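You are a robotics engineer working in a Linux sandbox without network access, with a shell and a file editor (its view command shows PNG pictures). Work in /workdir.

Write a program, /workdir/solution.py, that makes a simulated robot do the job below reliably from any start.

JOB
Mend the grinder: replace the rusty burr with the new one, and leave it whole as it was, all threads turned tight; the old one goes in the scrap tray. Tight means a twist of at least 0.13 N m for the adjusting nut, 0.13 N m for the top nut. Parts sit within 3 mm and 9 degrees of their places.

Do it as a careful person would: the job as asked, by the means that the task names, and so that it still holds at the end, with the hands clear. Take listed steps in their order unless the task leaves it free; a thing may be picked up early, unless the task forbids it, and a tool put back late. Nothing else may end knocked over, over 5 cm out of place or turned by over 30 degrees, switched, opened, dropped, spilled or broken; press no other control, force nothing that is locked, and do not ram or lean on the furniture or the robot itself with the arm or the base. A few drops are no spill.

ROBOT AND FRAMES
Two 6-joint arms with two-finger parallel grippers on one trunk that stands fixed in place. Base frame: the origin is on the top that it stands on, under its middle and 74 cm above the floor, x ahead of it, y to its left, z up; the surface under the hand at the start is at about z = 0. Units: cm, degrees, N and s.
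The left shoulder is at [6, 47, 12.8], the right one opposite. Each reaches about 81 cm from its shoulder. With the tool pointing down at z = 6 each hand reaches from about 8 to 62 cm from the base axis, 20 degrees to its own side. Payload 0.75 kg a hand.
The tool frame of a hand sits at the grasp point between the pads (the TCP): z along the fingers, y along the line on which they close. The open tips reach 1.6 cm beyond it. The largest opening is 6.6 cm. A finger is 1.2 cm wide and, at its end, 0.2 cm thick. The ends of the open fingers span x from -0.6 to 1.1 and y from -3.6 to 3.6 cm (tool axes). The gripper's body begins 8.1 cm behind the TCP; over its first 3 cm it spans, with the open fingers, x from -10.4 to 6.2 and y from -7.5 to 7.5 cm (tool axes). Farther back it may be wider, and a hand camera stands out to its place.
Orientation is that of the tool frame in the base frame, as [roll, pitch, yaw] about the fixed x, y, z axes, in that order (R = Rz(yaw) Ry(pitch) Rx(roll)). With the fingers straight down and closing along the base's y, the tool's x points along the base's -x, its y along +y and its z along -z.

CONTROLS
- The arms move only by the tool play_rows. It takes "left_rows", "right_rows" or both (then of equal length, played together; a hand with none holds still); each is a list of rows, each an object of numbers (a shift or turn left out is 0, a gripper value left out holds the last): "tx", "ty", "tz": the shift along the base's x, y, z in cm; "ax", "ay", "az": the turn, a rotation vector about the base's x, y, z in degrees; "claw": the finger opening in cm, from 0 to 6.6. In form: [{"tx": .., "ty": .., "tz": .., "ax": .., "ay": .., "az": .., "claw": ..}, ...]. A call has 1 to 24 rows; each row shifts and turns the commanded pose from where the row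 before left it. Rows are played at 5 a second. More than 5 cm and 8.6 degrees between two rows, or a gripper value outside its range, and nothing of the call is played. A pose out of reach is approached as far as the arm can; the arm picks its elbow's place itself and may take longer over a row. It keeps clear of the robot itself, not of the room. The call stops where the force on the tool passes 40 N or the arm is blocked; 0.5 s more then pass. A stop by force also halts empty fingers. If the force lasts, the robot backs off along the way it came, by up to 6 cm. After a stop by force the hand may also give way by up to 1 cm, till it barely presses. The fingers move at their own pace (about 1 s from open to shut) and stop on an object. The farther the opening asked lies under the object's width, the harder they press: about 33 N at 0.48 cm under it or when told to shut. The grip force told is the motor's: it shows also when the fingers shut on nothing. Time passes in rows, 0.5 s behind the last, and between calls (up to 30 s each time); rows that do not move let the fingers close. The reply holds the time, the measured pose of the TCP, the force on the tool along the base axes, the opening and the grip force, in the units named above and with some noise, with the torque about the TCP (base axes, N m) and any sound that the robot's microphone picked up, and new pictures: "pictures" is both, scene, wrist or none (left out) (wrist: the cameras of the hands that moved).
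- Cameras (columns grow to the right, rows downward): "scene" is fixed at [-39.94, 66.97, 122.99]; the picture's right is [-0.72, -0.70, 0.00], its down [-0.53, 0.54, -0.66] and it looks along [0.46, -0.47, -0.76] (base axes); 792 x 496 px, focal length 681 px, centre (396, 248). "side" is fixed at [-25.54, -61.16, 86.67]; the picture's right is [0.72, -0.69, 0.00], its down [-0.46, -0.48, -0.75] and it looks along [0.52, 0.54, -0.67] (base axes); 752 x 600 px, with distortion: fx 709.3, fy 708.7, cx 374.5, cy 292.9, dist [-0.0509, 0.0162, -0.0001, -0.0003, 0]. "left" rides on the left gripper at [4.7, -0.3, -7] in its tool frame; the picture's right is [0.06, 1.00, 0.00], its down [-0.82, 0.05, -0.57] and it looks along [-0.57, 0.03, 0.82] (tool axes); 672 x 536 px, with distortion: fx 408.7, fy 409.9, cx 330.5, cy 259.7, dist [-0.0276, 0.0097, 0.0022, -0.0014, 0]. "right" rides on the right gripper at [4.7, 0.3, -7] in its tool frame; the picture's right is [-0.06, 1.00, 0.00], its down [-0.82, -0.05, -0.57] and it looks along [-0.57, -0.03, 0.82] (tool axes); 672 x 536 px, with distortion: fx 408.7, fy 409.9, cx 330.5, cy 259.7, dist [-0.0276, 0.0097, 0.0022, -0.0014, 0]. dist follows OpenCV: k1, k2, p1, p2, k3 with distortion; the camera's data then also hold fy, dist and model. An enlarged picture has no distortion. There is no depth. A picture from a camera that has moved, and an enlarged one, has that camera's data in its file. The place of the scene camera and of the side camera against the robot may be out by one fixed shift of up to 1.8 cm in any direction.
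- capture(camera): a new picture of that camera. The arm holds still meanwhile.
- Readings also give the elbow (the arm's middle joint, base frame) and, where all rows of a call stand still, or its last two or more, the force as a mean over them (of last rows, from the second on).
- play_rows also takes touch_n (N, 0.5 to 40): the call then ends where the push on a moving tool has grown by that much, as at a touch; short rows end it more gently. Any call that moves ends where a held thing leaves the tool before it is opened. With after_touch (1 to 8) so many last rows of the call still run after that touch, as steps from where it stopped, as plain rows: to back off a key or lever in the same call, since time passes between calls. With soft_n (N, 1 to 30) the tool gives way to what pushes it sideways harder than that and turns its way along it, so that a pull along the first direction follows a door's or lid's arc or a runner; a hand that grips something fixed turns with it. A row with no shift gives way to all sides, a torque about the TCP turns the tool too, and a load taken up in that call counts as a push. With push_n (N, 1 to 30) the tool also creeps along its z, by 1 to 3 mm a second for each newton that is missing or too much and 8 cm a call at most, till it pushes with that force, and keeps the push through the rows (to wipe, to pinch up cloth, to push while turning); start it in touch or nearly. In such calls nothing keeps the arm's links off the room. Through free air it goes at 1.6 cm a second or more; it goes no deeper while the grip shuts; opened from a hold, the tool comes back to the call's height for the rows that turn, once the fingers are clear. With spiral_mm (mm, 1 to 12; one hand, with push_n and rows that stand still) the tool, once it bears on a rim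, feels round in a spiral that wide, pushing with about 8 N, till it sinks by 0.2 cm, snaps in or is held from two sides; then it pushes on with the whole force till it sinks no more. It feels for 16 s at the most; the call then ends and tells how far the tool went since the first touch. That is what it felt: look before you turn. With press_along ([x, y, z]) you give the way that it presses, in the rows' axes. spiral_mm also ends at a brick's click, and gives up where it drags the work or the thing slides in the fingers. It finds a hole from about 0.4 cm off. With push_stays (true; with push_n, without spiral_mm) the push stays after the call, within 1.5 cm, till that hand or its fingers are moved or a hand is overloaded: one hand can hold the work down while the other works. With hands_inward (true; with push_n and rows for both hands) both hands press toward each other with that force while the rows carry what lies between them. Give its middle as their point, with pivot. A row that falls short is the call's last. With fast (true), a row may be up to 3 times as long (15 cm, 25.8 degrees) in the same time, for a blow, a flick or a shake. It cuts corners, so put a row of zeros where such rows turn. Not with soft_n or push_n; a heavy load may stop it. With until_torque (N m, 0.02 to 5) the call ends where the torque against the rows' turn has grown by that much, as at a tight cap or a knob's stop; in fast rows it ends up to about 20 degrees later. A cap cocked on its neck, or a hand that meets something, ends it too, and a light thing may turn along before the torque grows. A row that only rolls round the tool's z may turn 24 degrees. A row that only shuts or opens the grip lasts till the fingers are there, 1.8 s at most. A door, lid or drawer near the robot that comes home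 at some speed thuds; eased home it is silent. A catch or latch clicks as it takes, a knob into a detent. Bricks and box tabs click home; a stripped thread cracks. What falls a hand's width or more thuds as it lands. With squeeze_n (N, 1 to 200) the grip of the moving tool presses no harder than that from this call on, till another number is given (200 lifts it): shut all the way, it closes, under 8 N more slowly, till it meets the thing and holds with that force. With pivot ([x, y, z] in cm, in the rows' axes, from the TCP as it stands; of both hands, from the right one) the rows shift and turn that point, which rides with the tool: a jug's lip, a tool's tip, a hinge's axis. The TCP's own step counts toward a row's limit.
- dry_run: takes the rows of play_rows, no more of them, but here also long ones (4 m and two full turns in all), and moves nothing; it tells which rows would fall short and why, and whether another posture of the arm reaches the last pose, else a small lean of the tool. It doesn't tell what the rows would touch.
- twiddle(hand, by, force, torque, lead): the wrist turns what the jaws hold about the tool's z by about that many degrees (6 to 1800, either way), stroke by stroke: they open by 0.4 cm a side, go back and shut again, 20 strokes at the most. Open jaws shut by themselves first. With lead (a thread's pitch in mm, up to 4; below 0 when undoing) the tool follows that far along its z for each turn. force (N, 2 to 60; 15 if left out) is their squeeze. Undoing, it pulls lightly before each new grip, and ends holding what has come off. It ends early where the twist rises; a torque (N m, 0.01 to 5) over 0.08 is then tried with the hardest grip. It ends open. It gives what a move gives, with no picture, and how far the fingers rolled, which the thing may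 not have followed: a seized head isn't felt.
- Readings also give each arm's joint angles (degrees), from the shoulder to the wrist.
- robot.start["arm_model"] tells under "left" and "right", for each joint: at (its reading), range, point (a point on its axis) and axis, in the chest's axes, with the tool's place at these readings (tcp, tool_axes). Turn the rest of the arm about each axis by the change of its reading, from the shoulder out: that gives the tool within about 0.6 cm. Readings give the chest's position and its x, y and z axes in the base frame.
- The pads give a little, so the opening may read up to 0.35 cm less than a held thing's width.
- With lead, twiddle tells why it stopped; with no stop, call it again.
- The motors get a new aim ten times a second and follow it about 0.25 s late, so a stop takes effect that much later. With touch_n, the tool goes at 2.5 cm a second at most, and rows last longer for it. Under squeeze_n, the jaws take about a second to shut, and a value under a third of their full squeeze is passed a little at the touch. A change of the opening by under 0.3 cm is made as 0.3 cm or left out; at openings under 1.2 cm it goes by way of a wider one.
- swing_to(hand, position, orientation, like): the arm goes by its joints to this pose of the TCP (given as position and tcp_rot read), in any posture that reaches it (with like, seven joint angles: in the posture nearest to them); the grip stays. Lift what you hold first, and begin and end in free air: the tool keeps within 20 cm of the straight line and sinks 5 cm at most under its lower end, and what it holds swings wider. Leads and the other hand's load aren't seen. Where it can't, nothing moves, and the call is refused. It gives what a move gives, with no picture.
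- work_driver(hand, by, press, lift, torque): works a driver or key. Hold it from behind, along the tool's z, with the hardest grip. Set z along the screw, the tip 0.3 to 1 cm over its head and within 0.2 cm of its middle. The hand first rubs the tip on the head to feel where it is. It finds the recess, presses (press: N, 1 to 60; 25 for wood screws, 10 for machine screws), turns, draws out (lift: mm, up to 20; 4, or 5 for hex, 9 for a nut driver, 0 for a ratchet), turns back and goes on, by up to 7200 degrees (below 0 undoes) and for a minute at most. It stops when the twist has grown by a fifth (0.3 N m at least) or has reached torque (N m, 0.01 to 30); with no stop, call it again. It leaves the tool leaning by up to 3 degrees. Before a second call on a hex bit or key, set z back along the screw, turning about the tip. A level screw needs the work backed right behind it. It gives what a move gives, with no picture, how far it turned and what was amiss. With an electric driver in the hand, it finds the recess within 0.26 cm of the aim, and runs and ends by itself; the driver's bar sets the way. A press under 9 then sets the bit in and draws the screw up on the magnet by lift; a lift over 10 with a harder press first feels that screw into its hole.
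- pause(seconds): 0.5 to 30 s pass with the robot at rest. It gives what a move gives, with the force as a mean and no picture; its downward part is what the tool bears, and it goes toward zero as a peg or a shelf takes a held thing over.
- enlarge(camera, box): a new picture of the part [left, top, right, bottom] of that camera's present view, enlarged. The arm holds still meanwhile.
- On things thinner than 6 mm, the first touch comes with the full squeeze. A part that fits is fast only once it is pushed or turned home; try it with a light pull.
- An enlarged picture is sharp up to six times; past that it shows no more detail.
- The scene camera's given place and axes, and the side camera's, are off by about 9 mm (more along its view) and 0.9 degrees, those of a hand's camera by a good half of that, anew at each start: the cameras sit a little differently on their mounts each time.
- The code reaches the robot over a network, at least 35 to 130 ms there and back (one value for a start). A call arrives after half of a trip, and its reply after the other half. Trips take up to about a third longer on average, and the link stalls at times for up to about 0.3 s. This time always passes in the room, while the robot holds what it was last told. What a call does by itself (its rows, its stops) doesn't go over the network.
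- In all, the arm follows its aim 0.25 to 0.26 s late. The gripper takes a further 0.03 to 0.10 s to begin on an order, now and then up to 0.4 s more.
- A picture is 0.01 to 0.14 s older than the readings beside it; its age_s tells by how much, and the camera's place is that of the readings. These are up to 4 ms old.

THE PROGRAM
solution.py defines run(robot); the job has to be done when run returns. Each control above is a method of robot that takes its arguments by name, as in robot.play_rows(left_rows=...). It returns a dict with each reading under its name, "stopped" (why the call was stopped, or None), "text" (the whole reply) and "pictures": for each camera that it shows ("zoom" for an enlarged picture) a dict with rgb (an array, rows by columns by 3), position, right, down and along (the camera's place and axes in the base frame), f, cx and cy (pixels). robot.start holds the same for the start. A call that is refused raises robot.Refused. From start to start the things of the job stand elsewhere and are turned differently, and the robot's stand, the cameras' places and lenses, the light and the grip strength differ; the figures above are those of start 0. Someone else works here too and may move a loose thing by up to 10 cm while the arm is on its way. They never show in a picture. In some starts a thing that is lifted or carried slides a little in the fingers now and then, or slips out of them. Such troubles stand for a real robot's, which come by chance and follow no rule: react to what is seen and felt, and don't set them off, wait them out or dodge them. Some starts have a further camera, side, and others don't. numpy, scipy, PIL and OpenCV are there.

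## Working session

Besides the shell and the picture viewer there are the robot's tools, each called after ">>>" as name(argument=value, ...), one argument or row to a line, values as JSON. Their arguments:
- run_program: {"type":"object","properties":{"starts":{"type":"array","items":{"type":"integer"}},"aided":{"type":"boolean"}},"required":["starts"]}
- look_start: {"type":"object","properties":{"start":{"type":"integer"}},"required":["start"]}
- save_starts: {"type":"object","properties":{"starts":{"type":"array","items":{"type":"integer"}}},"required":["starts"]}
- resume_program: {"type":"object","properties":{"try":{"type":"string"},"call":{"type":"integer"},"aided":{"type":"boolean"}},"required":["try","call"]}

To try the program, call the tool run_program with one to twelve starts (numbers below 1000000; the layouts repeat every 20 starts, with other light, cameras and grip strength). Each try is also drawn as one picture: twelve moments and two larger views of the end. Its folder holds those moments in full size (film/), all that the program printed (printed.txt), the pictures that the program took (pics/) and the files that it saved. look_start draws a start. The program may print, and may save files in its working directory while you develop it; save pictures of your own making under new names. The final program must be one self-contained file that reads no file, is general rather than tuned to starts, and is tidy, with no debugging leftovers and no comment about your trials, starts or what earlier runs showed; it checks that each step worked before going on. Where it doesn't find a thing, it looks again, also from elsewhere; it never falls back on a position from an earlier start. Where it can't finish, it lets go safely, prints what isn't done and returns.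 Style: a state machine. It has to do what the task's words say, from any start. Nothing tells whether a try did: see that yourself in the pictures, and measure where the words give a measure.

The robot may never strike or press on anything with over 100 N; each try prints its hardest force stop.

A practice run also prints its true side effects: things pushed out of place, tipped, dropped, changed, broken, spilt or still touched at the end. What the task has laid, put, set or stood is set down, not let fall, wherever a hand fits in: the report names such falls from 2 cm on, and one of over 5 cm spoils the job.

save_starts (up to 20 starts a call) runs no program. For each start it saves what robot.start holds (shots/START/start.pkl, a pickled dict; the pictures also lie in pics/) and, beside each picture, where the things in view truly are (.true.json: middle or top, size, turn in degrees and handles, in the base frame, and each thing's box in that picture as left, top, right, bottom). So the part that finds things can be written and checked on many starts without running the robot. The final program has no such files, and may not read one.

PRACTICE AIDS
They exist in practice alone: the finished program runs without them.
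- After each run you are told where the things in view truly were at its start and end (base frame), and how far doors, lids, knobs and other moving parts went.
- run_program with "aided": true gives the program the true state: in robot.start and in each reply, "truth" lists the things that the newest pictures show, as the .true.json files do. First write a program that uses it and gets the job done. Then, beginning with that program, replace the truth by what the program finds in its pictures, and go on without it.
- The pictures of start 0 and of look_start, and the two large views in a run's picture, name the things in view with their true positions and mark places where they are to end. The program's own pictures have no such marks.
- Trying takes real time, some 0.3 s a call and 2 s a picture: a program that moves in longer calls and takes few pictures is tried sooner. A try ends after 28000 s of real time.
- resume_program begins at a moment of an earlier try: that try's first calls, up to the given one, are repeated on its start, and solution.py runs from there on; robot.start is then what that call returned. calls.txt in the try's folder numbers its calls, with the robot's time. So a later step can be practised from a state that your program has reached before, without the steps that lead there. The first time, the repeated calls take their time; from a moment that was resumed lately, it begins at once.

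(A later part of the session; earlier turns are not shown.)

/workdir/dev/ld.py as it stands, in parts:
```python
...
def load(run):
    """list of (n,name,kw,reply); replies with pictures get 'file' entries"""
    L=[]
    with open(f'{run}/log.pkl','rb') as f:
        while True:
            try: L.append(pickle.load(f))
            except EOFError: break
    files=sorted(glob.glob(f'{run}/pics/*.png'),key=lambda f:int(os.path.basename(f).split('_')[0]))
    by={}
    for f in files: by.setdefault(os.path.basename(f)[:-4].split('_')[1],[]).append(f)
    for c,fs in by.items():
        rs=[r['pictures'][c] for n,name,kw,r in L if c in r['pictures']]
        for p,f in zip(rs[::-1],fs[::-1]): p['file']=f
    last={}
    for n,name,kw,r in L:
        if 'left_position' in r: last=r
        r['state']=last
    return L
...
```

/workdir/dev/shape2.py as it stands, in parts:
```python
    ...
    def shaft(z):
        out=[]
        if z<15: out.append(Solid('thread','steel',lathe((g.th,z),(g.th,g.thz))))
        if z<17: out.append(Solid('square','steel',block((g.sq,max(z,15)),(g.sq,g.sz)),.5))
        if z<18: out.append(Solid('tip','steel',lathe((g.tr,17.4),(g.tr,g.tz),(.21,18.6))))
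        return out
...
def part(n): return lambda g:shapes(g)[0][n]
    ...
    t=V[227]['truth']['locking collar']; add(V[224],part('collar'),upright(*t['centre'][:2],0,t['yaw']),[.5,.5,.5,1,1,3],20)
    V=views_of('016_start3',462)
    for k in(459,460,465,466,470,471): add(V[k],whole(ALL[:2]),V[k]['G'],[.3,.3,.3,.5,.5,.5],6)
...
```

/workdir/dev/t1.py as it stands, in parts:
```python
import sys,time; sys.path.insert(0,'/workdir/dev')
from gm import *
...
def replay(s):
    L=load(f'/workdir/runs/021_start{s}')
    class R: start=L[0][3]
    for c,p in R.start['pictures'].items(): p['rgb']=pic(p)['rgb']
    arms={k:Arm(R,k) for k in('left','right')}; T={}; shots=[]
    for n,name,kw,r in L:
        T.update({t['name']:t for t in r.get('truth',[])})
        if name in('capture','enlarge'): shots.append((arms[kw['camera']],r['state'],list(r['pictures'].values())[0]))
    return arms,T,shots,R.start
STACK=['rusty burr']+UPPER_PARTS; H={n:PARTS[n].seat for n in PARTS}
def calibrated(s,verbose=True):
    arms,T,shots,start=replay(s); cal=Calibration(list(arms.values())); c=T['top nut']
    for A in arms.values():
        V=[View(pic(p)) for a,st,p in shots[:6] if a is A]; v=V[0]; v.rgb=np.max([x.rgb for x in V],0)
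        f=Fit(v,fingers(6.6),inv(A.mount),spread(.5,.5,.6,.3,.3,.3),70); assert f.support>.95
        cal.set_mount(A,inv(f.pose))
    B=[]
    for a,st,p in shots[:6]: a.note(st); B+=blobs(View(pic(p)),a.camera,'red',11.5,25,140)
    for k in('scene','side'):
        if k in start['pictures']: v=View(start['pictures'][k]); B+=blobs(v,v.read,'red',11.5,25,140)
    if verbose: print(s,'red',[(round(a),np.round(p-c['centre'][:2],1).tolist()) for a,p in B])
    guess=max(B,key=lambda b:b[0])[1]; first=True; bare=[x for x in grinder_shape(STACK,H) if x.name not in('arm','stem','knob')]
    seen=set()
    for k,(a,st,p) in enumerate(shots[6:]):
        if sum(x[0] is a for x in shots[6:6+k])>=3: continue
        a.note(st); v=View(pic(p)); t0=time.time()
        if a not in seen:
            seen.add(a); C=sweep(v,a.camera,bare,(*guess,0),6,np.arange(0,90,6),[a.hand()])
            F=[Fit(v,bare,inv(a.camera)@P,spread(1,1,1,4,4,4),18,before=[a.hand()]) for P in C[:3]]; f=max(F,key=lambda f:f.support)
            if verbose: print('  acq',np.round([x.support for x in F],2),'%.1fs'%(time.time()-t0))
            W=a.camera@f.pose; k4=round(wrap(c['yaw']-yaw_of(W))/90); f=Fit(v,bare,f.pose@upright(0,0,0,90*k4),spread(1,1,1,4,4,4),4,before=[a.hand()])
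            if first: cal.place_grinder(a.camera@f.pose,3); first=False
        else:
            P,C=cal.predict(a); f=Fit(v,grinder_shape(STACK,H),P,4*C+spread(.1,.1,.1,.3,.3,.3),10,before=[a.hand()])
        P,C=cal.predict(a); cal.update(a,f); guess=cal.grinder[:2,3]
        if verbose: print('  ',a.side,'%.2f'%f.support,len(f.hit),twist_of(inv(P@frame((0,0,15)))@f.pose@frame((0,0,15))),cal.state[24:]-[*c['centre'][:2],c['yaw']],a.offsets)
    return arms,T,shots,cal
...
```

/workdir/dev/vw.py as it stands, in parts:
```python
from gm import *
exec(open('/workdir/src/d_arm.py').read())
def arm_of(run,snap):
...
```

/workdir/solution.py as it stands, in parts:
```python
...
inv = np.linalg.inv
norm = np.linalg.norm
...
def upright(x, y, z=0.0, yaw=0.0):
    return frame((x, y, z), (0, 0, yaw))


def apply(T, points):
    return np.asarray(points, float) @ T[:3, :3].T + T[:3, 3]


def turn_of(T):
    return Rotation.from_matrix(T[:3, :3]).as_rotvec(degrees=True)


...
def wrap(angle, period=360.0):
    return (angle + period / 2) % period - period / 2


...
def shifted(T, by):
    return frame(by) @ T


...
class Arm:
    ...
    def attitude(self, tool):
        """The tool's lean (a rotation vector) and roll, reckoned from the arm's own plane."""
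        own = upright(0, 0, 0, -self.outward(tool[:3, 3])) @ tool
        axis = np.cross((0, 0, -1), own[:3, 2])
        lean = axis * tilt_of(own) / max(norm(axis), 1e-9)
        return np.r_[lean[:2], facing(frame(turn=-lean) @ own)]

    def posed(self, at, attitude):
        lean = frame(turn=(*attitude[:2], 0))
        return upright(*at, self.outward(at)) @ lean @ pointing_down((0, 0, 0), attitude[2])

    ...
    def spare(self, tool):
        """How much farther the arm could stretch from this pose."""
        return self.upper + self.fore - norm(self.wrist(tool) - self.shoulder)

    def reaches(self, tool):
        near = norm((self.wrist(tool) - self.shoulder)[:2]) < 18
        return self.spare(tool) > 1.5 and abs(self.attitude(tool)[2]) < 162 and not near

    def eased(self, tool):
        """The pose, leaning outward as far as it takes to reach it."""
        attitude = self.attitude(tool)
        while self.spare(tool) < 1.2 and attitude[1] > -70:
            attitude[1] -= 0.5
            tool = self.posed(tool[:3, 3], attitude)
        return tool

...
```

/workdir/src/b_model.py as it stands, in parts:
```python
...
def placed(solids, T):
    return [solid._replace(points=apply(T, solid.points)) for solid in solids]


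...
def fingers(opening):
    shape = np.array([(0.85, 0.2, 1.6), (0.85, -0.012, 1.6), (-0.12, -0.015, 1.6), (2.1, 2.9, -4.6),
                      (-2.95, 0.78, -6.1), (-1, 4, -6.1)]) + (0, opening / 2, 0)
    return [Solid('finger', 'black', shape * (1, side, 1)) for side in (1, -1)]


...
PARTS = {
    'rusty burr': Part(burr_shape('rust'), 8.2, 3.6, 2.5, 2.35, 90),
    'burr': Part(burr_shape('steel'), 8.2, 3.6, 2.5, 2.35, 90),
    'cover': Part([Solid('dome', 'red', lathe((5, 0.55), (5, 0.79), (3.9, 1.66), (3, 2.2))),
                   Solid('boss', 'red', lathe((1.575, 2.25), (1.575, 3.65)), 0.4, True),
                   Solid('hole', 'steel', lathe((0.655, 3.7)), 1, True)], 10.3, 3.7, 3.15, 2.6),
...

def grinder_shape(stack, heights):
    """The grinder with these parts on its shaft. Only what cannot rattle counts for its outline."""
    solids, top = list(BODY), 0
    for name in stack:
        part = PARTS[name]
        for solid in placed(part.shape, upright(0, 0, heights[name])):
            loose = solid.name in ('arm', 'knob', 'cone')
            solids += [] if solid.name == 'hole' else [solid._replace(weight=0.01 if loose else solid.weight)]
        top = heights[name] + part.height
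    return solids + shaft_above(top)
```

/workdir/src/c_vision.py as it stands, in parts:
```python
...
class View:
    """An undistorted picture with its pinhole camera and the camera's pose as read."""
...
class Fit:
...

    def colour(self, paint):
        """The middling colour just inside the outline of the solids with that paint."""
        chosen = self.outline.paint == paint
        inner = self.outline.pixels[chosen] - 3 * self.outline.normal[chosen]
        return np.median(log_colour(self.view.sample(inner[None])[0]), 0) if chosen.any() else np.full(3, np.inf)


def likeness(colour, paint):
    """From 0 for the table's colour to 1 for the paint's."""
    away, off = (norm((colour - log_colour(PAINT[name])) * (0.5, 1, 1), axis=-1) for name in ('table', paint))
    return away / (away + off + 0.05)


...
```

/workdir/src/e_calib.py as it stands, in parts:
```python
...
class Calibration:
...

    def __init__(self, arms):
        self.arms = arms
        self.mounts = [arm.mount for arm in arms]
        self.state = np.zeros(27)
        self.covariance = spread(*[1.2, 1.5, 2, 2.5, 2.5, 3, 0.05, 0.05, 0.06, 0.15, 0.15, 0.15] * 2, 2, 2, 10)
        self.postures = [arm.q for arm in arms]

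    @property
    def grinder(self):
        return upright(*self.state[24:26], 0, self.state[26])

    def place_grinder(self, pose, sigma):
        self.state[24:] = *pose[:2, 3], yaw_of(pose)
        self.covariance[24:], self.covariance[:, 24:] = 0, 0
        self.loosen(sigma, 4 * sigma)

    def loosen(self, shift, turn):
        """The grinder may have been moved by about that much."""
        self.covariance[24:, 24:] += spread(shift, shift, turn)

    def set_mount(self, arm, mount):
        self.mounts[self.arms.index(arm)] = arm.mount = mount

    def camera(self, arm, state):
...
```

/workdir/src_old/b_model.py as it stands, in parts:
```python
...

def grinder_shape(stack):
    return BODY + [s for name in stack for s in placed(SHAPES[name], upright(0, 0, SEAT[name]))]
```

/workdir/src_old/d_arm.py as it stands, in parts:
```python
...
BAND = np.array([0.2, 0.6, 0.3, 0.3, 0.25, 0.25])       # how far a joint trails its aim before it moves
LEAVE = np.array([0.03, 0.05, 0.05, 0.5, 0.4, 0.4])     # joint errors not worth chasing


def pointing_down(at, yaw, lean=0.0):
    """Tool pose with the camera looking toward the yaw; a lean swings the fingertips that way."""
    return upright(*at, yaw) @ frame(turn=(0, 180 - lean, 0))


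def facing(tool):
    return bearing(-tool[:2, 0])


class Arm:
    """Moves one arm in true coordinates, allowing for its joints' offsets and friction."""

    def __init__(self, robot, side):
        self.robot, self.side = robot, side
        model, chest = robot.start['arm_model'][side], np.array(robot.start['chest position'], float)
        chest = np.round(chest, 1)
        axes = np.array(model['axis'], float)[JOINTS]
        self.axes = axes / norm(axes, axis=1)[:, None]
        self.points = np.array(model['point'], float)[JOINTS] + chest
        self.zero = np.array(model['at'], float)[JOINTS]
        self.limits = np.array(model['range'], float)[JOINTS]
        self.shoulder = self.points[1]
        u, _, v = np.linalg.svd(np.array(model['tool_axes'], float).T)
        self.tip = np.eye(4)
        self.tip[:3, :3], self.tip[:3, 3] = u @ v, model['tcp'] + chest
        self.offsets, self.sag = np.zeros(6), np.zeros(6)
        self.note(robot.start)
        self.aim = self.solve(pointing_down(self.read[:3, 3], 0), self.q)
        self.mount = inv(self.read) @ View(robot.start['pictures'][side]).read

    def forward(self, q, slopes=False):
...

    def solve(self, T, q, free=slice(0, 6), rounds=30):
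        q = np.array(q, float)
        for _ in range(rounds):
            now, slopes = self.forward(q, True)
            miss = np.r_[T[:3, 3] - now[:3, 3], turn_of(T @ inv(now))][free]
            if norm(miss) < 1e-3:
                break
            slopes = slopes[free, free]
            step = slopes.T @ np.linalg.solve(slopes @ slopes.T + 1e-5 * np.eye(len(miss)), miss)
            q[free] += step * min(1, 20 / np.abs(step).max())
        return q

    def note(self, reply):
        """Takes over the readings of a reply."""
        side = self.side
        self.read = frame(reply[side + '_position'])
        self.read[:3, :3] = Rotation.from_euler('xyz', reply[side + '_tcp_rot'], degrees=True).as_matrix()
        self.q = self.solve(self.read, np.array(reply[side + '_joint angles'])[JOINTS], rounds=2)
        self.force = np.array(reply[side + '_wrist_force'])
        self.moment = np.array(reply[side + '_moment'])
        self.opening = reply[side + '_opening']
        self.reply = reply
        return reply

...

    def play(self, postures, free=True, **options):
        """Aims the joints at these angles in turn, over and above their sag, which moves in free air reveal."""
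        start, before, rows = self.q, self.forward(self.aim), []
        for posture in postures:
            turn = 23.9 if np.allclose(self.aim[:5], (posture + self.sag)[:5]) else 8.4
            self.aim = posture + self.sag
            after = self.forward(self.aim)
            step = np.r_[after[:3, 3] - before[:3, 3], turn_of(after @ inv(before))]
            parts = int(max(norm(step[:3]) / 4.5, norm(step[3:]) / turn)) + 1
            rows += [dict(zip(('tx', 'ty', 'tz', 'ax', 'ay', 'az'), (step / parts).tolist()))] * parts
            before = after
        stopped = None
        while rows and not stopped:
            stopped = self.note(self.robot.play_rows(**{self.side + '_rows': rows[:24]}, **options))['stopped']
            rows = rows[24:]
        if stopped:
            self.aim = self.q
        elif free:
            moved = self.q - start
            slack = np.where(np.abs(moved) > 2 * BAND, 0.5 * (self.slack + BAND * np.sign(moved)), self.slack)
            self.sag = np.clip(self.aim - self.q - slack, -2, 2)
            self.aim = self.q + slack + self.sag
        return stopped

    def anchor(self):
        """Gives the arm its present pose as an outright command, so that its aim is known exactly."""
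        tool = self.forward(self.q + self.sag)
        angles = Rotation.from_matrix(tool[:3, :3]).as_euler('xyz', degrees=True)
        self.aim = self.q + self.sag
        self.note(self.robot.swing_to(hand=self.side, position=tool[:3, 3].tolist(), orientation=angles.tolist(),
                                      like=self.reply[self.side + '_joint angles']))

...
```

```bash
cd /workdir && python - <<'E'
s=open('src/d_arm.py').read()
s=s.replace('''LEAVE = np.array([0.03, 0.05, 0.05, 0.5, 0.4, 0.4])     # joint errors not worth chasing

''','''LEAVE = np.array([0.03, 0.05, 0.05, 0.5, 0.4, 0.4])     # joint errors not worth chasing
PADS = np.array([0.25, 0, 1.1])                         # where the fingertips bear on a part, in the tool's frame
TIPS = 1.6                                              # how far the fingertips reach beyond the TCP
TRAVEL = 26.0                                           # height of the TCP on its way from place to place


class Trouble(Exception):
    """A step did not go as it should."""

''')
s=s.replace('''        self.offsets, self.sag = np.zeros(6), np.zeros(6)
''','''        self.offsets, self.sag = np.zeros(6), np.zeros(6)
        self.hold = None
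''')
old=s[s.index("    def solve(self"):s.index("    def note(self")]
s=s.replace(old,'''    def solve(self, T, q, free=slice(0, 6), rounds=30):
        """Joint angles for the tool pose; with three joints free, for its working point alone."""
        q = np.array(q, float)
        point = self.point if free.stop == 3 else np.zeros(3)
        for _ in range(rounds):
            now, slopes = self.forward(q, True)
            miss = np.r_[apply(T, point) - apply(now, point), turn_of(T @ inv(now))][free]
            if norm(miss) < 1e-3:
                break
            slopes = slopes[free, free]
            step = slopes.T @ np.linalg.solve(slopes @ slopes.T + 1e-5 * np.eye(len(miss)), miss)
            q[free] += step * min(1, 20 / np.abs(step).max())
        return q

''')
s=s.replace('''    @property
    def camera(self):
        return self.pose @ self.mount
''','''    @property
    def camera(self):
        return self.pose @ self.mount

    @property
    def point(self):
        """The point of the tool that has to be in the right place: the foot of what it holds, else its pads."""
        return PADS if self.hold is None else self.hold[:3, 3]
''')
s=s.replace("return self.spare(tool) > 1.5 and abs","return self.spare(tool) > 1.2 and abs")
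s=s.replace("while self.spare(tool) < 1.2 and","while self.spare(tool) < 1.0 and")
old=s[s.index("    def play(self"):]
new='''    def rows(self, postures):
        """The rows that take the command from the present aim through these postures."""
        aim, rows = self.aim, []
        for posture in postures:
            before, after = self.forward(aim), self.forward(posture + self.sag)
            turn = 23.9 if np.allclose(aim[:5], (posture + self.sag)[:5]) else 8.4
            step = np.r_[after[:3, 3] - before[:3, 3], turn_of(after @ inv(before))]
            parts = int(max(norm(step[:3]) / 4.5, norm(step[3:]) / turn)) + 1
            rows += [row_of(step / parts)] * parts
            aim = posture + self.sag
        return rows

    def play(self, postures, free=True, **options):
        """Aims the joints at these angles in turn, over and above their sag, which moves in free air reveal."""
        start, rows = self.q, self.rows(postures)
        self.aim = postures[-1] + self.sag
        for first in range(0, len(rows), 24):
            reply = self.note(self.robot.play_rows(**{self.side + '_rows': rows[first:first + 24]}, **options))
            if reply['stopped']:
                raise Trouble(f'the {self.side} arm was stopped ({reply["stopped"]})')
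        if np.abs(self.aim - self.q).max() > 8:
            raise Trouble(f'the {self.side} arm fell short of its aim')
        if free:
            moved = self.q - start
            slack = np.where(np.abs(moved) > 2 * BAND, 0.5 * (self.slack + BAND * np.sign(moved)), self.slack)
            self.sag = np.clip(self.aim - self.q - slack, -2, 2)
            self.aim = self.q + slack + self.sag

    def anchor(self):
        """Gives the arm its present pose as an outright command, so that its aim is known exactly."""
        self.sag = np.zeros(6)
        self.aim = self.q
        angles = Rotation.from_matrix(self.read[:3, :3]).as_euler('xyz', degrees=True)
        self.note(self.robot.swing_to(hand=self.side, position=self.read[:3, 3].tolist(), orientation=angles.tolist(),
                                      like=self.reply[self.side + '_joint angles']))

    def path(self, start, target, pace, turn):
        """Poses along a straight line; the wrist rolls the way that its limits allow."""
        start, end = (np.r_[T[:3, 3], self.attitude(T)] for T in (start, self.eased(target)))
        change = end - start
        count = int(max(norm(change[:3]) / pace, norm(change[3:5]) * 1.4 / turn, abs(change[5]) / turn)) + 1
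        return [self.eased(self.posed(point[:3], point[3:])) for point in np.linspace(start, end, count + 1)[1:]]

    def route(self, target):
        """Up to the travelling height, across, and down to the target."""
        here = self.pose
        if norm((here - target)[:2, 3]) < 1 and abs(wrap(facing(here) - facing(target))) < 15:
            return [target]
        up, down = (shifted(T, (0, 0, max(0, TRAVEL - T[2, 3]))) for T in (here, target))
        return [up] * int(here[2, 3] < TRAVEL - 1) + [down] * int(target[2, 3] < TRAVEL - 1) + [target]

    def allows(self, target):
        """Whether the robot would let the hand travel to the target."""
        poses = [self.pose]
        for corner in self.route(target):
            poses += self.path(poses[-1], corner, 25, 60)
        steps = [np.r_[(b - a)[:3, 3], turn_of(b @ inv(a))] for a, b in zip(poses, poses[1:])]
        return 'fall short' not in self.robot.dry_run(**{self.side + '_rows': [row_of(s) for s in steps]})['text']

    def glide(self, target, pace=3.0):
        """A straight move of that many cm a row."""
        q, slack, postures = self.q + self.offsets, self.slack, []
        for pose in self.path(self.pose, target, pace, 7):
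            following = self.solve(pose, q)
            slack = np.clip(slack + 5 * (following - q), -BAND, BAND)
            q = following
            postures.append(q - self.offsets + slack)
        self.play(postures)

    def travel(self, target):
        for corner in self.route(target):
            self.glide(corner)

    def nudge(self, target, free=True):
        """A short move in which each joint is first taken across its friction band."""
        now, target = self.q + self.offsets, self.eased(target)
        goal = self.solve(target, now)
        goal[3:] = np.where(np.abs(goal - now) < LEAVE, now, goal)[3:]
        step = self.solve(target, goal, slice(0, 3)) - now
        moving = np.abs(step) > np.minimum(LEAVE, 0.05)
        self.play([self.q + np.where(moving, BAND * np.sign(step), 0.5 * self.slack) + moving * step], free)

    def miss(self, target):
        """How far the tool is from the target: sideways, in height, and turned."""
        pose, target = self.pose, self.eased(target)
        shift = apply(pose, self.point) - apply(target, self.point)
        return np.array([norm(shift[:2]), abs(shift[2]), norm(turn_of(inv(pose) @ target))])

    def settle(self, target, sideways, height=0.15, free=True):
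        """Nudges the tool to the target, asking a little less with every try."""
        for attempt in range(14):
            if np.all(self.miss(target) < np.array([sideways, height, 0.9]) * (1 + max(0, attempt - 5) / 6)):
                return
            self.nudge(target, free)
        if np.any(self.miss(target) > (0.3 + sideways, 0.3 + height, 3)):
            raise Trouble(f'the {self.side} hand does not come to its place')

    def creep(self, target, step, firm=np.inf):
        """Straight up or down in short corrected steps. False where the push against the tool grows that firm."""
        rise = (apply(target, self.point) - apply(self.pose, self.point))[2]
        count = int(abs(rise) / step) + 1
        pushes = [0.0]
        for left in range(count - 1, -1, -1):
            self.nudge(shifted(target, (0, 0, -rise * left / count)), free=False)
            push = -np.sign(rise) * self.force[2]
            if push > max(np.median(pushes), 0) + firm:
                return False
            pushes.append(push)
        return True

    def relax(self):
        """Stops pushing on whatever the tool touches."""
        self.play([self.q], free=False)

    def spin(self, by, pace=23.0, sink=0.0, free=False, **options):
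        """Turns the hand anticlockwise about its axis while the other joints rest, or sink by so many cm."""
        q = self.solve(shifted(self.pose, (0, 0, -sink)), self.q + self.offsets) - self.offsets
        roll = np.eye(6)[5] * self.handed * (by + BAND[5] * np.sign(by))
        self.play([q + roll * t for t in np.linspace(0, 1, int(abs(by) / pace) + 2)], free, **options)

    def grip(self, opening):
        self.note(self.robot.play_rows(**{self.side + '_rows': [{'claw': float(min(opening, 6.6))}]}))

    def grips(self, width):
        return abs(self.opening + 0.1 - width) < 0.3 and self.reply[self.side + '_grip_force'] > 8

    def look(self, box=None):
        if box is None:
            return View(self.robot.capture(camera=self.side)['pictures'][self.side])
        return View(self.robot.enlarge(camera=self.side, box=[int(b) for b in box])['pictures']['zoom'])

    def hand(self):
        """The fingers as a body in the hand's camera."""
        return fingers(self.opening), inv(self.mount)


'''
s=s.replace(old,new)
s=s.replace('''class Arm:''','''def row_of(step):
    return dict(zip(('tx', 'ty', 'tz', 'ax', 'ay', 'az'), step.tolist()))


class Arm:''')
open('src/d_arm.py','w').write(s)

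s=open('src/b_model.py').read()
s=s.replace("def grinder_shape(stack, heights):",'def grinder_shape(stack):').replace('''"""The grinder with these parts on its shaft. Only what cannot rattle counts for its outline."""''','''"""The grinder with parts at these heights on its shaft. Only what cannot rattle counts for its outline."""''')
s=s.replace("    for name in stack:\n        part = PARTS[name]\n        for solid in placed(part.shape, upright(0, 0, heights[name])):","    for name, height in stack.items():\n        for solid in placed(PARTS[name].shape, upright(0, 0, height)):")
s=s.replace("top = heights[name] + part.height","top = height + PARTS[name].height")
open('src/b_model.py','w').write(s)
s=open('src/c_vision.py').read()
old=s[s.index("    def colour(self, paint):"):s.index("def likeness")]
s=s.replace("\n"+old,"\n\n")
open('src/c_vision.py','w').write(s)
s=open('src/e_calib.py').read()
s=s.replace("[1.2, 1.5, 2, 2.5, 2.5, 3,","[1.2, 1.5, 2, 3, 2.5, 4,")
open('src/e_calib.py','w').write(s)
s=open('dev/t1.py').read()
s=s.replace("grinder_shape(STACK,H)","grinder_shape({n:H[n] for n in STACK})"); open('dev/t1.py','w').write(s)
E
sed -n '/class Fit/,/^def sweep/p' src/c_vision.py | tail -22; python - <<'E'
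import sys; sys.path.insert(0,'/workdir/dev')
from ld import *
L=load('/workdir/runs/020_start3')
for n,name,kw,r in L[-12:]:
    if name!='capture': print(n,name,r.get('stopped'),'|',r['text'][:150].replace('\n',' / '))
for run in ('016_start3','017_start3','018_start3','019_start3','020_start3'):
  for n,name,kw,r in load('/workdir/runs/'+run):
    if r.get('stopped') or name=='swing_to': print(run,n,name,r.get('stopped'),'|',r['text'][:250].replace('\n',' / '))
print(L[0][3]['arm_model']['left']['range'])
E
```

```text
                information = slopes.T @ (weight[:, None] * slopes)
                state = state - np.linalg.solve(information + prior, slopes.T @ (weight * miss) + prior @ state)
            self.pose = guess @ frame(state[:3], state[3:])
        self.outline, self.information = outline, information
        self.hit = (np.abs(misfit(state)) < 1.0 + view.f / 1000) & (quality > 0.2)
        self.support = float(np.average(self.hit, weights=outline.weight))

    def share(self, *names):
        """The share of the outline points of these solids that lie on an edge."""
        if self.outline is None:
            return 0.0
        chosen = np.isin(self.outline.name, names)
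        return float(self.hit[chosen].mean()) if chosen.sum() >= 4 else 0.0


def likeness(colour, paint):
    """From 0 for the table's colour to 1 for the paint's."""
    away, off = (norm((colour - log_colour(PAINT[name])) * (0.5, 1, 1), axis=-1) for name in ('table', paint))
    return away / (away + off + 0.05)


def sweep(view, camera, solids, centre, reach, yaws, before=()):
124 play_rows None | time: 75.5 / left_position: [27.29, 10.39, 19.3] / left_tcp_rot: [-177.3, 1.1, -155.1] / left_wrist_force: [0.9, -1.2, 4.4] / left_moment: [0.09, 0.07, -0.02]
126 play_rows stopped in row 16 (left hand): the torque grew by the amount asked; the commanded pose is now the measured one | time: 79.6 / left_position: [27.29, 10.5, 19.27] / left_tcp_rot: [179.0, 2.6, 116.0] / left_wrist_force: [-1.1, -0.6, 1.5] / left_moment: [0.01, -0.16, -0.17]
128 play_rows None | time: 80.5 / left_position: [27.29, 10.5, 19.27] / left_tcp_rot: [179.0, 2.6, 116.1] / left_wrist_force: [-0.8, 1.2, 1.0] / left_moment: [0.14, -0.29, 0.09] / l
130 play_rows None | time: 81.3 / left_position: [27.3, 10.51, 19.27] / left_tcp_rot: [179.0, 2.6, 114.9] / left_wrist_force: [-1.3, 0.9, 0.1] / left_moment: [0.14, -0.27, 0.2] / le
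132 play_rows None | time: 82.2 / left_position: [27.3, 10.51, 19.27] / left_tcp_rot: [179.0, 2.5, 113.2] / left_wrist_force: [-1.1, -0.3, 0.3] / left_moment: [0.09, -0.2, 0.23] / l
134 play_rows None | time: 83.1 / left_position: [27.3, 10.51, 19.27] / left_tcp_rot: [179.0, 2.5, 111.2] / left_wrist_force: [-1.1, 0.9, 0.6] / left_moment: [0.13, -0.27, 0.27] / l
016_start3 396 swing_to None | time: 449.8 / left_position: [26.59, 10.09, 21.89] / left_tcp_rot: [-177.4, -1.9, -82.0] / left_wrist_force: [0.2, -1.4, -0.3] / left_moment: [0.06, 0.02, 0.0] / left_opening: 4.01 / left_grip_force: 28.2 / left_joint angles: [61.7, 10.4, 0.0, 78.4, -1.8, 88.4, 15
017_start3 506 play_rows stopped in row 2 (left hand): the force on the tool passed its limit at 55 N (the readings are from after the stop); the commanded pose is now the measured one | time: 561.4 / left_position: [26.58, 10.28, 17.75] / left_tcp_rot: [-177.5, 3.8, 157.8] / left_wrist_force: [-4.5, 7.2, 28.6] / left_moment: [-0.47, 0.15, -0.08] / left_opening: 3.91 / left_grip_force: 0.0 / left_joint angles: [60.9, 9.4, 0.0, 87.8, -0.4, 78.3, 38
017_start3 507 play_rows stopped in row 2 (left hand): the force on the tool passed its limit at 49 N (the readings are from after the stop); the commanded pose is now the measured one | time: 562.5 / left_position: [26.67, 10.22, 17.78] / left_tcp_rot: [-177.0, 5.6, 156.0] / left_wrist_force: [-1.1, 1.9, 0.9] / left_moment: [-0.17, -0.06, 0.02] / left_opening: 3.94 / left_grip_force: 0.1 / left_joint angles: [61.1, 8.4, 0.0, 89.2, -1.0, 76.2, 37.
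017_start3 508 play_rows stopped in row 2 (left hand): the force on the tool passed its limit at 48 N (the readings are from after the stop); the commanded pose is now the measured one | time: 563.5 / left_position: [26.7, 10.22, 17.75] / left_tcp_rot: [-176.3, 5.9, 156.3] / left_wrist_force: [-0.2, 1.4, 2.9] / left_moment: [-0.21, 0.03, 0.0] / left_opening: 3.94 / left_grip_force: 0.1 / left_joint angles: [60.9, 8.0, 0.0, 89.9, -0.6, 75.2, 37.1] / 
017_start3 509 play_rows stopped in row 2 (left hand): the force on the tool passed its limit at 55 N (the readings are from after the stop); the commanded pose is now the measured one | time: 564.7 / left_position: [26.78, 10.23, 17.77] / left_tcp_rot: [-175.7, 6.4, 156.3] / left_wrist_force: [-1.0, 2.8, 4.4] / left_moment: [-0.18, 0.16, -0.04] / left_opening: 4.01 / left_grip_force: 2.0 / left_joint angles: [60.8, 7.6, 0.0, 90.5, -0.4, 74.3, 36.
017_start3 510 play_rows stopped in row 2 (left hand): the force on the tool passed its limit at 49 N (the readings are from after the stop); the commanded pose is now the measured one | time: 565.8 / left_position: [26.82, 10.24, 17.74] / left_tcp_rot: [-175.1, 6.6, 156.0] / left_wrist_force: [-1.3, 3.9, 4.6] / left_moment: [-0.25, 0.05, 0.04] / left_opening: 4.05 / left_grip_force: 2.0 / left_joint angles: [60.5, 7.3, 0.0, 91.0, 0.0, 73.5, 36.2]
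017_start3 511 play_rows stopped in row 2 (left hand): the force on the tool passed its limit at 58 N (the readings are from after the stop); the commanded pose is now the measured one | time: 566.8 / left_position: [26.83, 10.25, 17.7] / left_tcp_rot: [-174.6, 6.8, 156.3] / left_wrist_force: [-1.9, 2.1, 6.0] / left_moment: [-0.15, 0.18, 0.04] / left_opening: 4.05 / left_grip_force: 2.6 / left_joint angles: [60.3, 7.0, 0.0, 91.4, 0.3, 72.9, 36.2] / 
017_start3 512 play_rows stopped in row 2 (left hand): the force on the tool passed its limit at 49 N (the readings are from after the stop); the commanded pose is now the measured one | time: 567.9 / left_position: [26.86, 10.24, 17.69] / left_tcp_rot: [-174.5, 6.9, 156.1] / left_wrist_force: [-1.8, 4.6, 4.5] / left_moment: [-0.19, 0.04, 0.05] / left_opening: 4.08 / left_grip_force: 3.4 / left_joint angles: [60.2, 7.0, 0.0, 91.5, 0.4, 72.8, 35.9]
017_start3 513 play_rows stopped in row 2 (left hand): the force on the tool passed its limit at 49 N (the readings are from after the stop); the commanded pose is now the measured one | time: 568.9 / left_position: [26.87, 10.25, 17.68] / left_tcp_rot: [-174.1, 6.9, 156.6] / left_wrist_force: [-0.6, 3.8, 4.2] / left_moment: [-0.18, 0.05, 0.03] / left_opening: 4.08 / left_grip_force: 3.7 / left_joint angles: [60.1, 6.8, 0.0, 91.8, 0.6, 72.4, 36.1]
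017_start3 514 play_rows stopped in row 2 (left hand): the force on the tool passed its limit at 49 N (the readings are from after the stop); the commanded pose is now the measured one | time: 570.0 / left_position: [26.88, 10.25, 17.68] / left_tcp_rot: [-174.1, 7.0, 156.7] / left_wrist_force: [-1.1, 3.6, 4.9] / left_moment: [-0.19, 0.05, 0.03] / left_opening: 4.08 / left_grip_force: 3.7 / left_joint angles: [60.1, 6.8, 0.0, 91.8, 0.6, 72.3, 36.3]
017_start3 515 play_rows stopped in row 2 (left hand): the force on the tool passed its limit at 50 N (the readings are from after the stop); the commanded pose is now the measured one | time: 571.0 / left_position: [26.89, 10.25, 17.67] / left_tcp_rot: [-173.8, 6.8, 157.0] / left_wrist_force: [-1.6, 3.0, 5.4] / left_moment: [-0.17, 0.08, 0.02] / left_opening: 4.11 / left_grip_force: 4.1 / left_joint angles: [59.9, 6.8, 0.0, 91.9, 0.9, 72.2, 36.3]
017_start3 516 play_rows stopped in row 2 (left hand): the force on the tool passed its limit at 63 N (the readings are from after the stop); the commanded pose is now the measured one | time: 572.1 / left_position: [26.92, 10.26, 17.64] / left_tcp_rot: [-173.4, 6.6, 157.5] / left_wrist_force: [-2.3, 4.0, 5.6] / left_moment: [-0.25, 0.12, 0.01] / left_opening: 4.11 / left_grip_force: 4.3 / left_joint angles: [59.7, 6.7, 0.0, 92.0, 1.3, 72.1, 36.4]
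017_start3 517 play_rows stopped in row 2 (left hand): the force on the tool passed its limit at 57 N (the readings are from after the stop); the commanded pose is now the measured one | time: 573.2 / left_position: [26.93, 10.23, 17.67] / left_tcp_rot: [-173.8, 7.0, 157.2] / left_wrist_force: [-1.5, 4.9, 6.8] / left_moment: [-0.18, 0.12, 0.02] / left_opening: 4.11 / left_grip_force: 5.4 / left_joint angles: [60.0, 6.7, 0.0, 91.9, 0.8, 72.1, 36.5]
017_start3 518 play_rows stopped in row 2 (left hand): the force on the tool passed its limit at 48 N (the readings are from after the stop); the commanded pose is now the measured one | time: 574.2 / left_position: [26.94, 10.22, 17.67] / left_tcp_rot: [-173.8, 7.1, 156.8] / left_wrist_force: [-1.7, 3.1, 6.1] / left_moment: [-0.21, 0.02, 0.01] / left_opening: 4.11 / left_grip_force: 5.0 / left_joint angles: [60.0, 6.7, 0.0, 92.0, 0.8, 72.0, 36.2]
017_start3 523 play_rows stopped in row 2 (left hand): the force on the tool passed its limit at 45 N (the readings are from after the stop); the commanded pose is now the measured one | time: 582.2 / left_position: [27.56, 10.56, 17.97] / left_tcp_rot: [-178.4, 4.6, 157.2] / left_wrist_force: [0.4, -0.2, 0.9] / left_moment: [0.14, 0.03, 0.0] / left_opening: 3.47 / left_grip_force: 0.1 / left_joint angles: [60.1, 9.7, 0.0, 87.1, -1.5, 78.6, 37.5] / 
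018_start3 169 play_rows stopped in row 12 (left hand): the held thing left the tool; the commanded pose is now the measured one | time: 228.1 / left_position: [29.48, 11.75, 19.56] / left_tcp_rot: [176.6, -2.1, 41.2] / left_wrist_force: [1.1, 2.7, -0.2] / left_moment: [-0.01, -0.04, 0.0] / left_opening: 0.1 / left_grip_force: 0.4 / left_joint angles: [57.6, 10.5, 0.0, 82.7, -2.7, 83.7, -81.1
019_start3 127 play_rows stopped in row 6 (left hand): the torque grew by the amount asked; the commanded pose is now the measured one | time: 163.0 / left_position: [27.35, 10.42, 19.7] / left_tcp_rot: [-177.6, 2.3, -163.4] / left_wrist_force: [-1.1, 1.2, 2.6] / left_moment: [-0.04, -0.04, -0.04] / left_opening: 2.38 / left_grip_force: 29.9 / left_joint angles: [60.6, 10.6, 0.0, 82.3, -1.7, 84.2, 
020_start3 126 play_rows stopped in row 16 (left hand): the torque grew by the amount asked; the commanded pose is now the measured one | time: 79.6 / left_position: [27.29, 10.5, 19.27] / left_tcp_rot: [179.0, 2.6, 116.0] / left_wrist_force: [-1.1, -0.6, 1.5] / left_moment: [0.01, -0.16, -0.17] / left_opening: 2.35 / left_grip_force: 30.1 / left_joint angles: [60.1, 10.7, 0.0, 83.0, -0.8, 83.7, -3.
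[[-175.0, 175.0], [-104.0, 70.0], [0.0, 0.0], [2.0, 178.0], [-175.0, 175.0], [-105.0, 126.0], [-175.0, 175.0]]
```

```bash
cd /workdir && python - <<'E'
import sys,glob,re,collections; sys.path.insert(0,'/workdir/dev')
from ld import *
C=collections.Counter(); ex={}
for run in sorted(glob.glob('runs/0*')):
  if not os.path.exists(run+'/log.pkl'): continue
  for n,name,kw,r in load(run):
    if name in('play_rows','swing_to'):
      for k in r:
        if not k.startswith(('left_','right_','chest')) and k not in('time','text','pictures','state','real','truth','stopped'):
            key=re.sub(r'[\d.]+','#',k)[:80]; C[key]+=1; ex[key]=(run,n,str(r[k])[:200])
      for l in r['text'].split('\n'):
        if not l.startswith(('left_','right_','chest','time','stopped')):
            key='T '+re.sub(r'[-\d.]+','#',l)[:90]; C[key]+=1; ex[key]=(run,n,l[:220])
for k,v in C.most_common(25): print(v,k,'=>',ex[k])
E
```

```text
1844 left joints allow a turn about the tool's z of => ('runs/021_start9', 21, '[180.0, -170.0]')
1844 T left joints allow a turn about the tool's z of: [#, #] => ('runs/021_start9', 21, "left joints allow a turn about the tool's z of: [180.0, -170.0]")
142 right joints allow a turn about the tool's z of => ('runs/021_start9', 44, '[170.0, -180.0]')
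142 T right joints allow a turn about the tool's z of: [#, #] => ('runs/021_start9', 44, "right joints allow a turn about the tool's z of: [170.0, -180.0]")
126 stops so far => ('runs/017_start3', 630, '16, the hardest at 63 N')
126 T stops so far: #, the hardest at # N => ('runs/017_start3', 630, 'stops so far: 16, the hardest at 63 N')
85 left hand out of reach, approached as far as the arm can => ('runs/017_start3', 571, "row 15 (row 15: the arm would meet the robot's body; short by 0.5 cm and 1.0 degrees)")
76 T left hand out of reach, approached as far as the arm can: row # (row #: joint # at its end => ('runs/014_start3', 258, 'left hand out of reach, approached as far as the arm can: row 20 (row 20: joint 5 at its end (1 is at the shoulder); short by 0.7 cm and 3.0 degrees)')
25 stopped in row # (left hand) => ('runs/020_start3', 126, 'the torque grew by the amount asked; the commanded pose is now the measured one')
5 T left hand out of reach, approached as far as the arm can: row # (row #: the arm would meet => ('runs/017_start3', 571, "left hand out of reach, approached as far as the arm can: row 15 (row 15: the arm would meet the robot's body; short by 0.5 cm and 1.0 degrees)")
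2 T left hand out of reach, approached as far as the arm can: row # (row #: the arm can't take => ('runs/014_start3', 223, "left hand out of reach, approached as far as the arm can: row 1 (row 1: the arm can't take that pose from this posture; short by 1.4 cm and 4.0 degrees)")
2 T left hand out of reach, approached as far as the arm can: row # (row #: the arm is stretch => ('runs/014_start3', 232, 'left hand out of reach, approached as far as the arm can: row 1 (row 1: the arm is stretched; short by 2.9 cm and 8.0 degrees)')
```

```bash
cd /workdir && python - <<'E'
s=open('src/d_arm.py').read()
old=s[s.index("            if reply['stopped']:"):s.index("        if free:\n            moved")]
s=s.replace(old,'''            if reply['stopped'] or 'out of reach' in reply['text']:
                raise Trouble(f'the {self.side} arm did not get through ({reply["stopped"] or "out of reach"})')
''')
open('src/d_arm.py','w').write(s)
E
sed -n '/def play/,/def anchor/p' src/d_arm.py; ls src
```

```text
    def play(self, postures, free=True, **options):
        """Aims the joints at these angles in turn, over and above their sag, which moves in free air reveal."""
        start, rows = self.q, self.rows(postures)
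        self.aim = postures[-1] + self.sag
        for first in range(0, len(rows), 24):
            reply = self.note(self.robot.play_rows(**{self.side + '_rows': rows[first:first + 24]}, **options))
            if reply['stopped'] or 'out of reach' in reply['text']:
                raise Trouble(f'the {self.side} arm did not get through ({reply["stopped"] or "out of reach"})')
        if free:
            moved = self.q - start
            slack = np.where(np.abs(moved) > 2 * BAND, 0.5 * (self.slack + BAND * np.sign(moved)), self.slack)
            self.sag = np.clip(self.aim - self.q - slack, -2, 2)
            self.aim = self.q + slack + self.sag

    def anchor(self):
a_geom.py
b_model.py
c_vision.py
d_arm.py
e_calib.py
```

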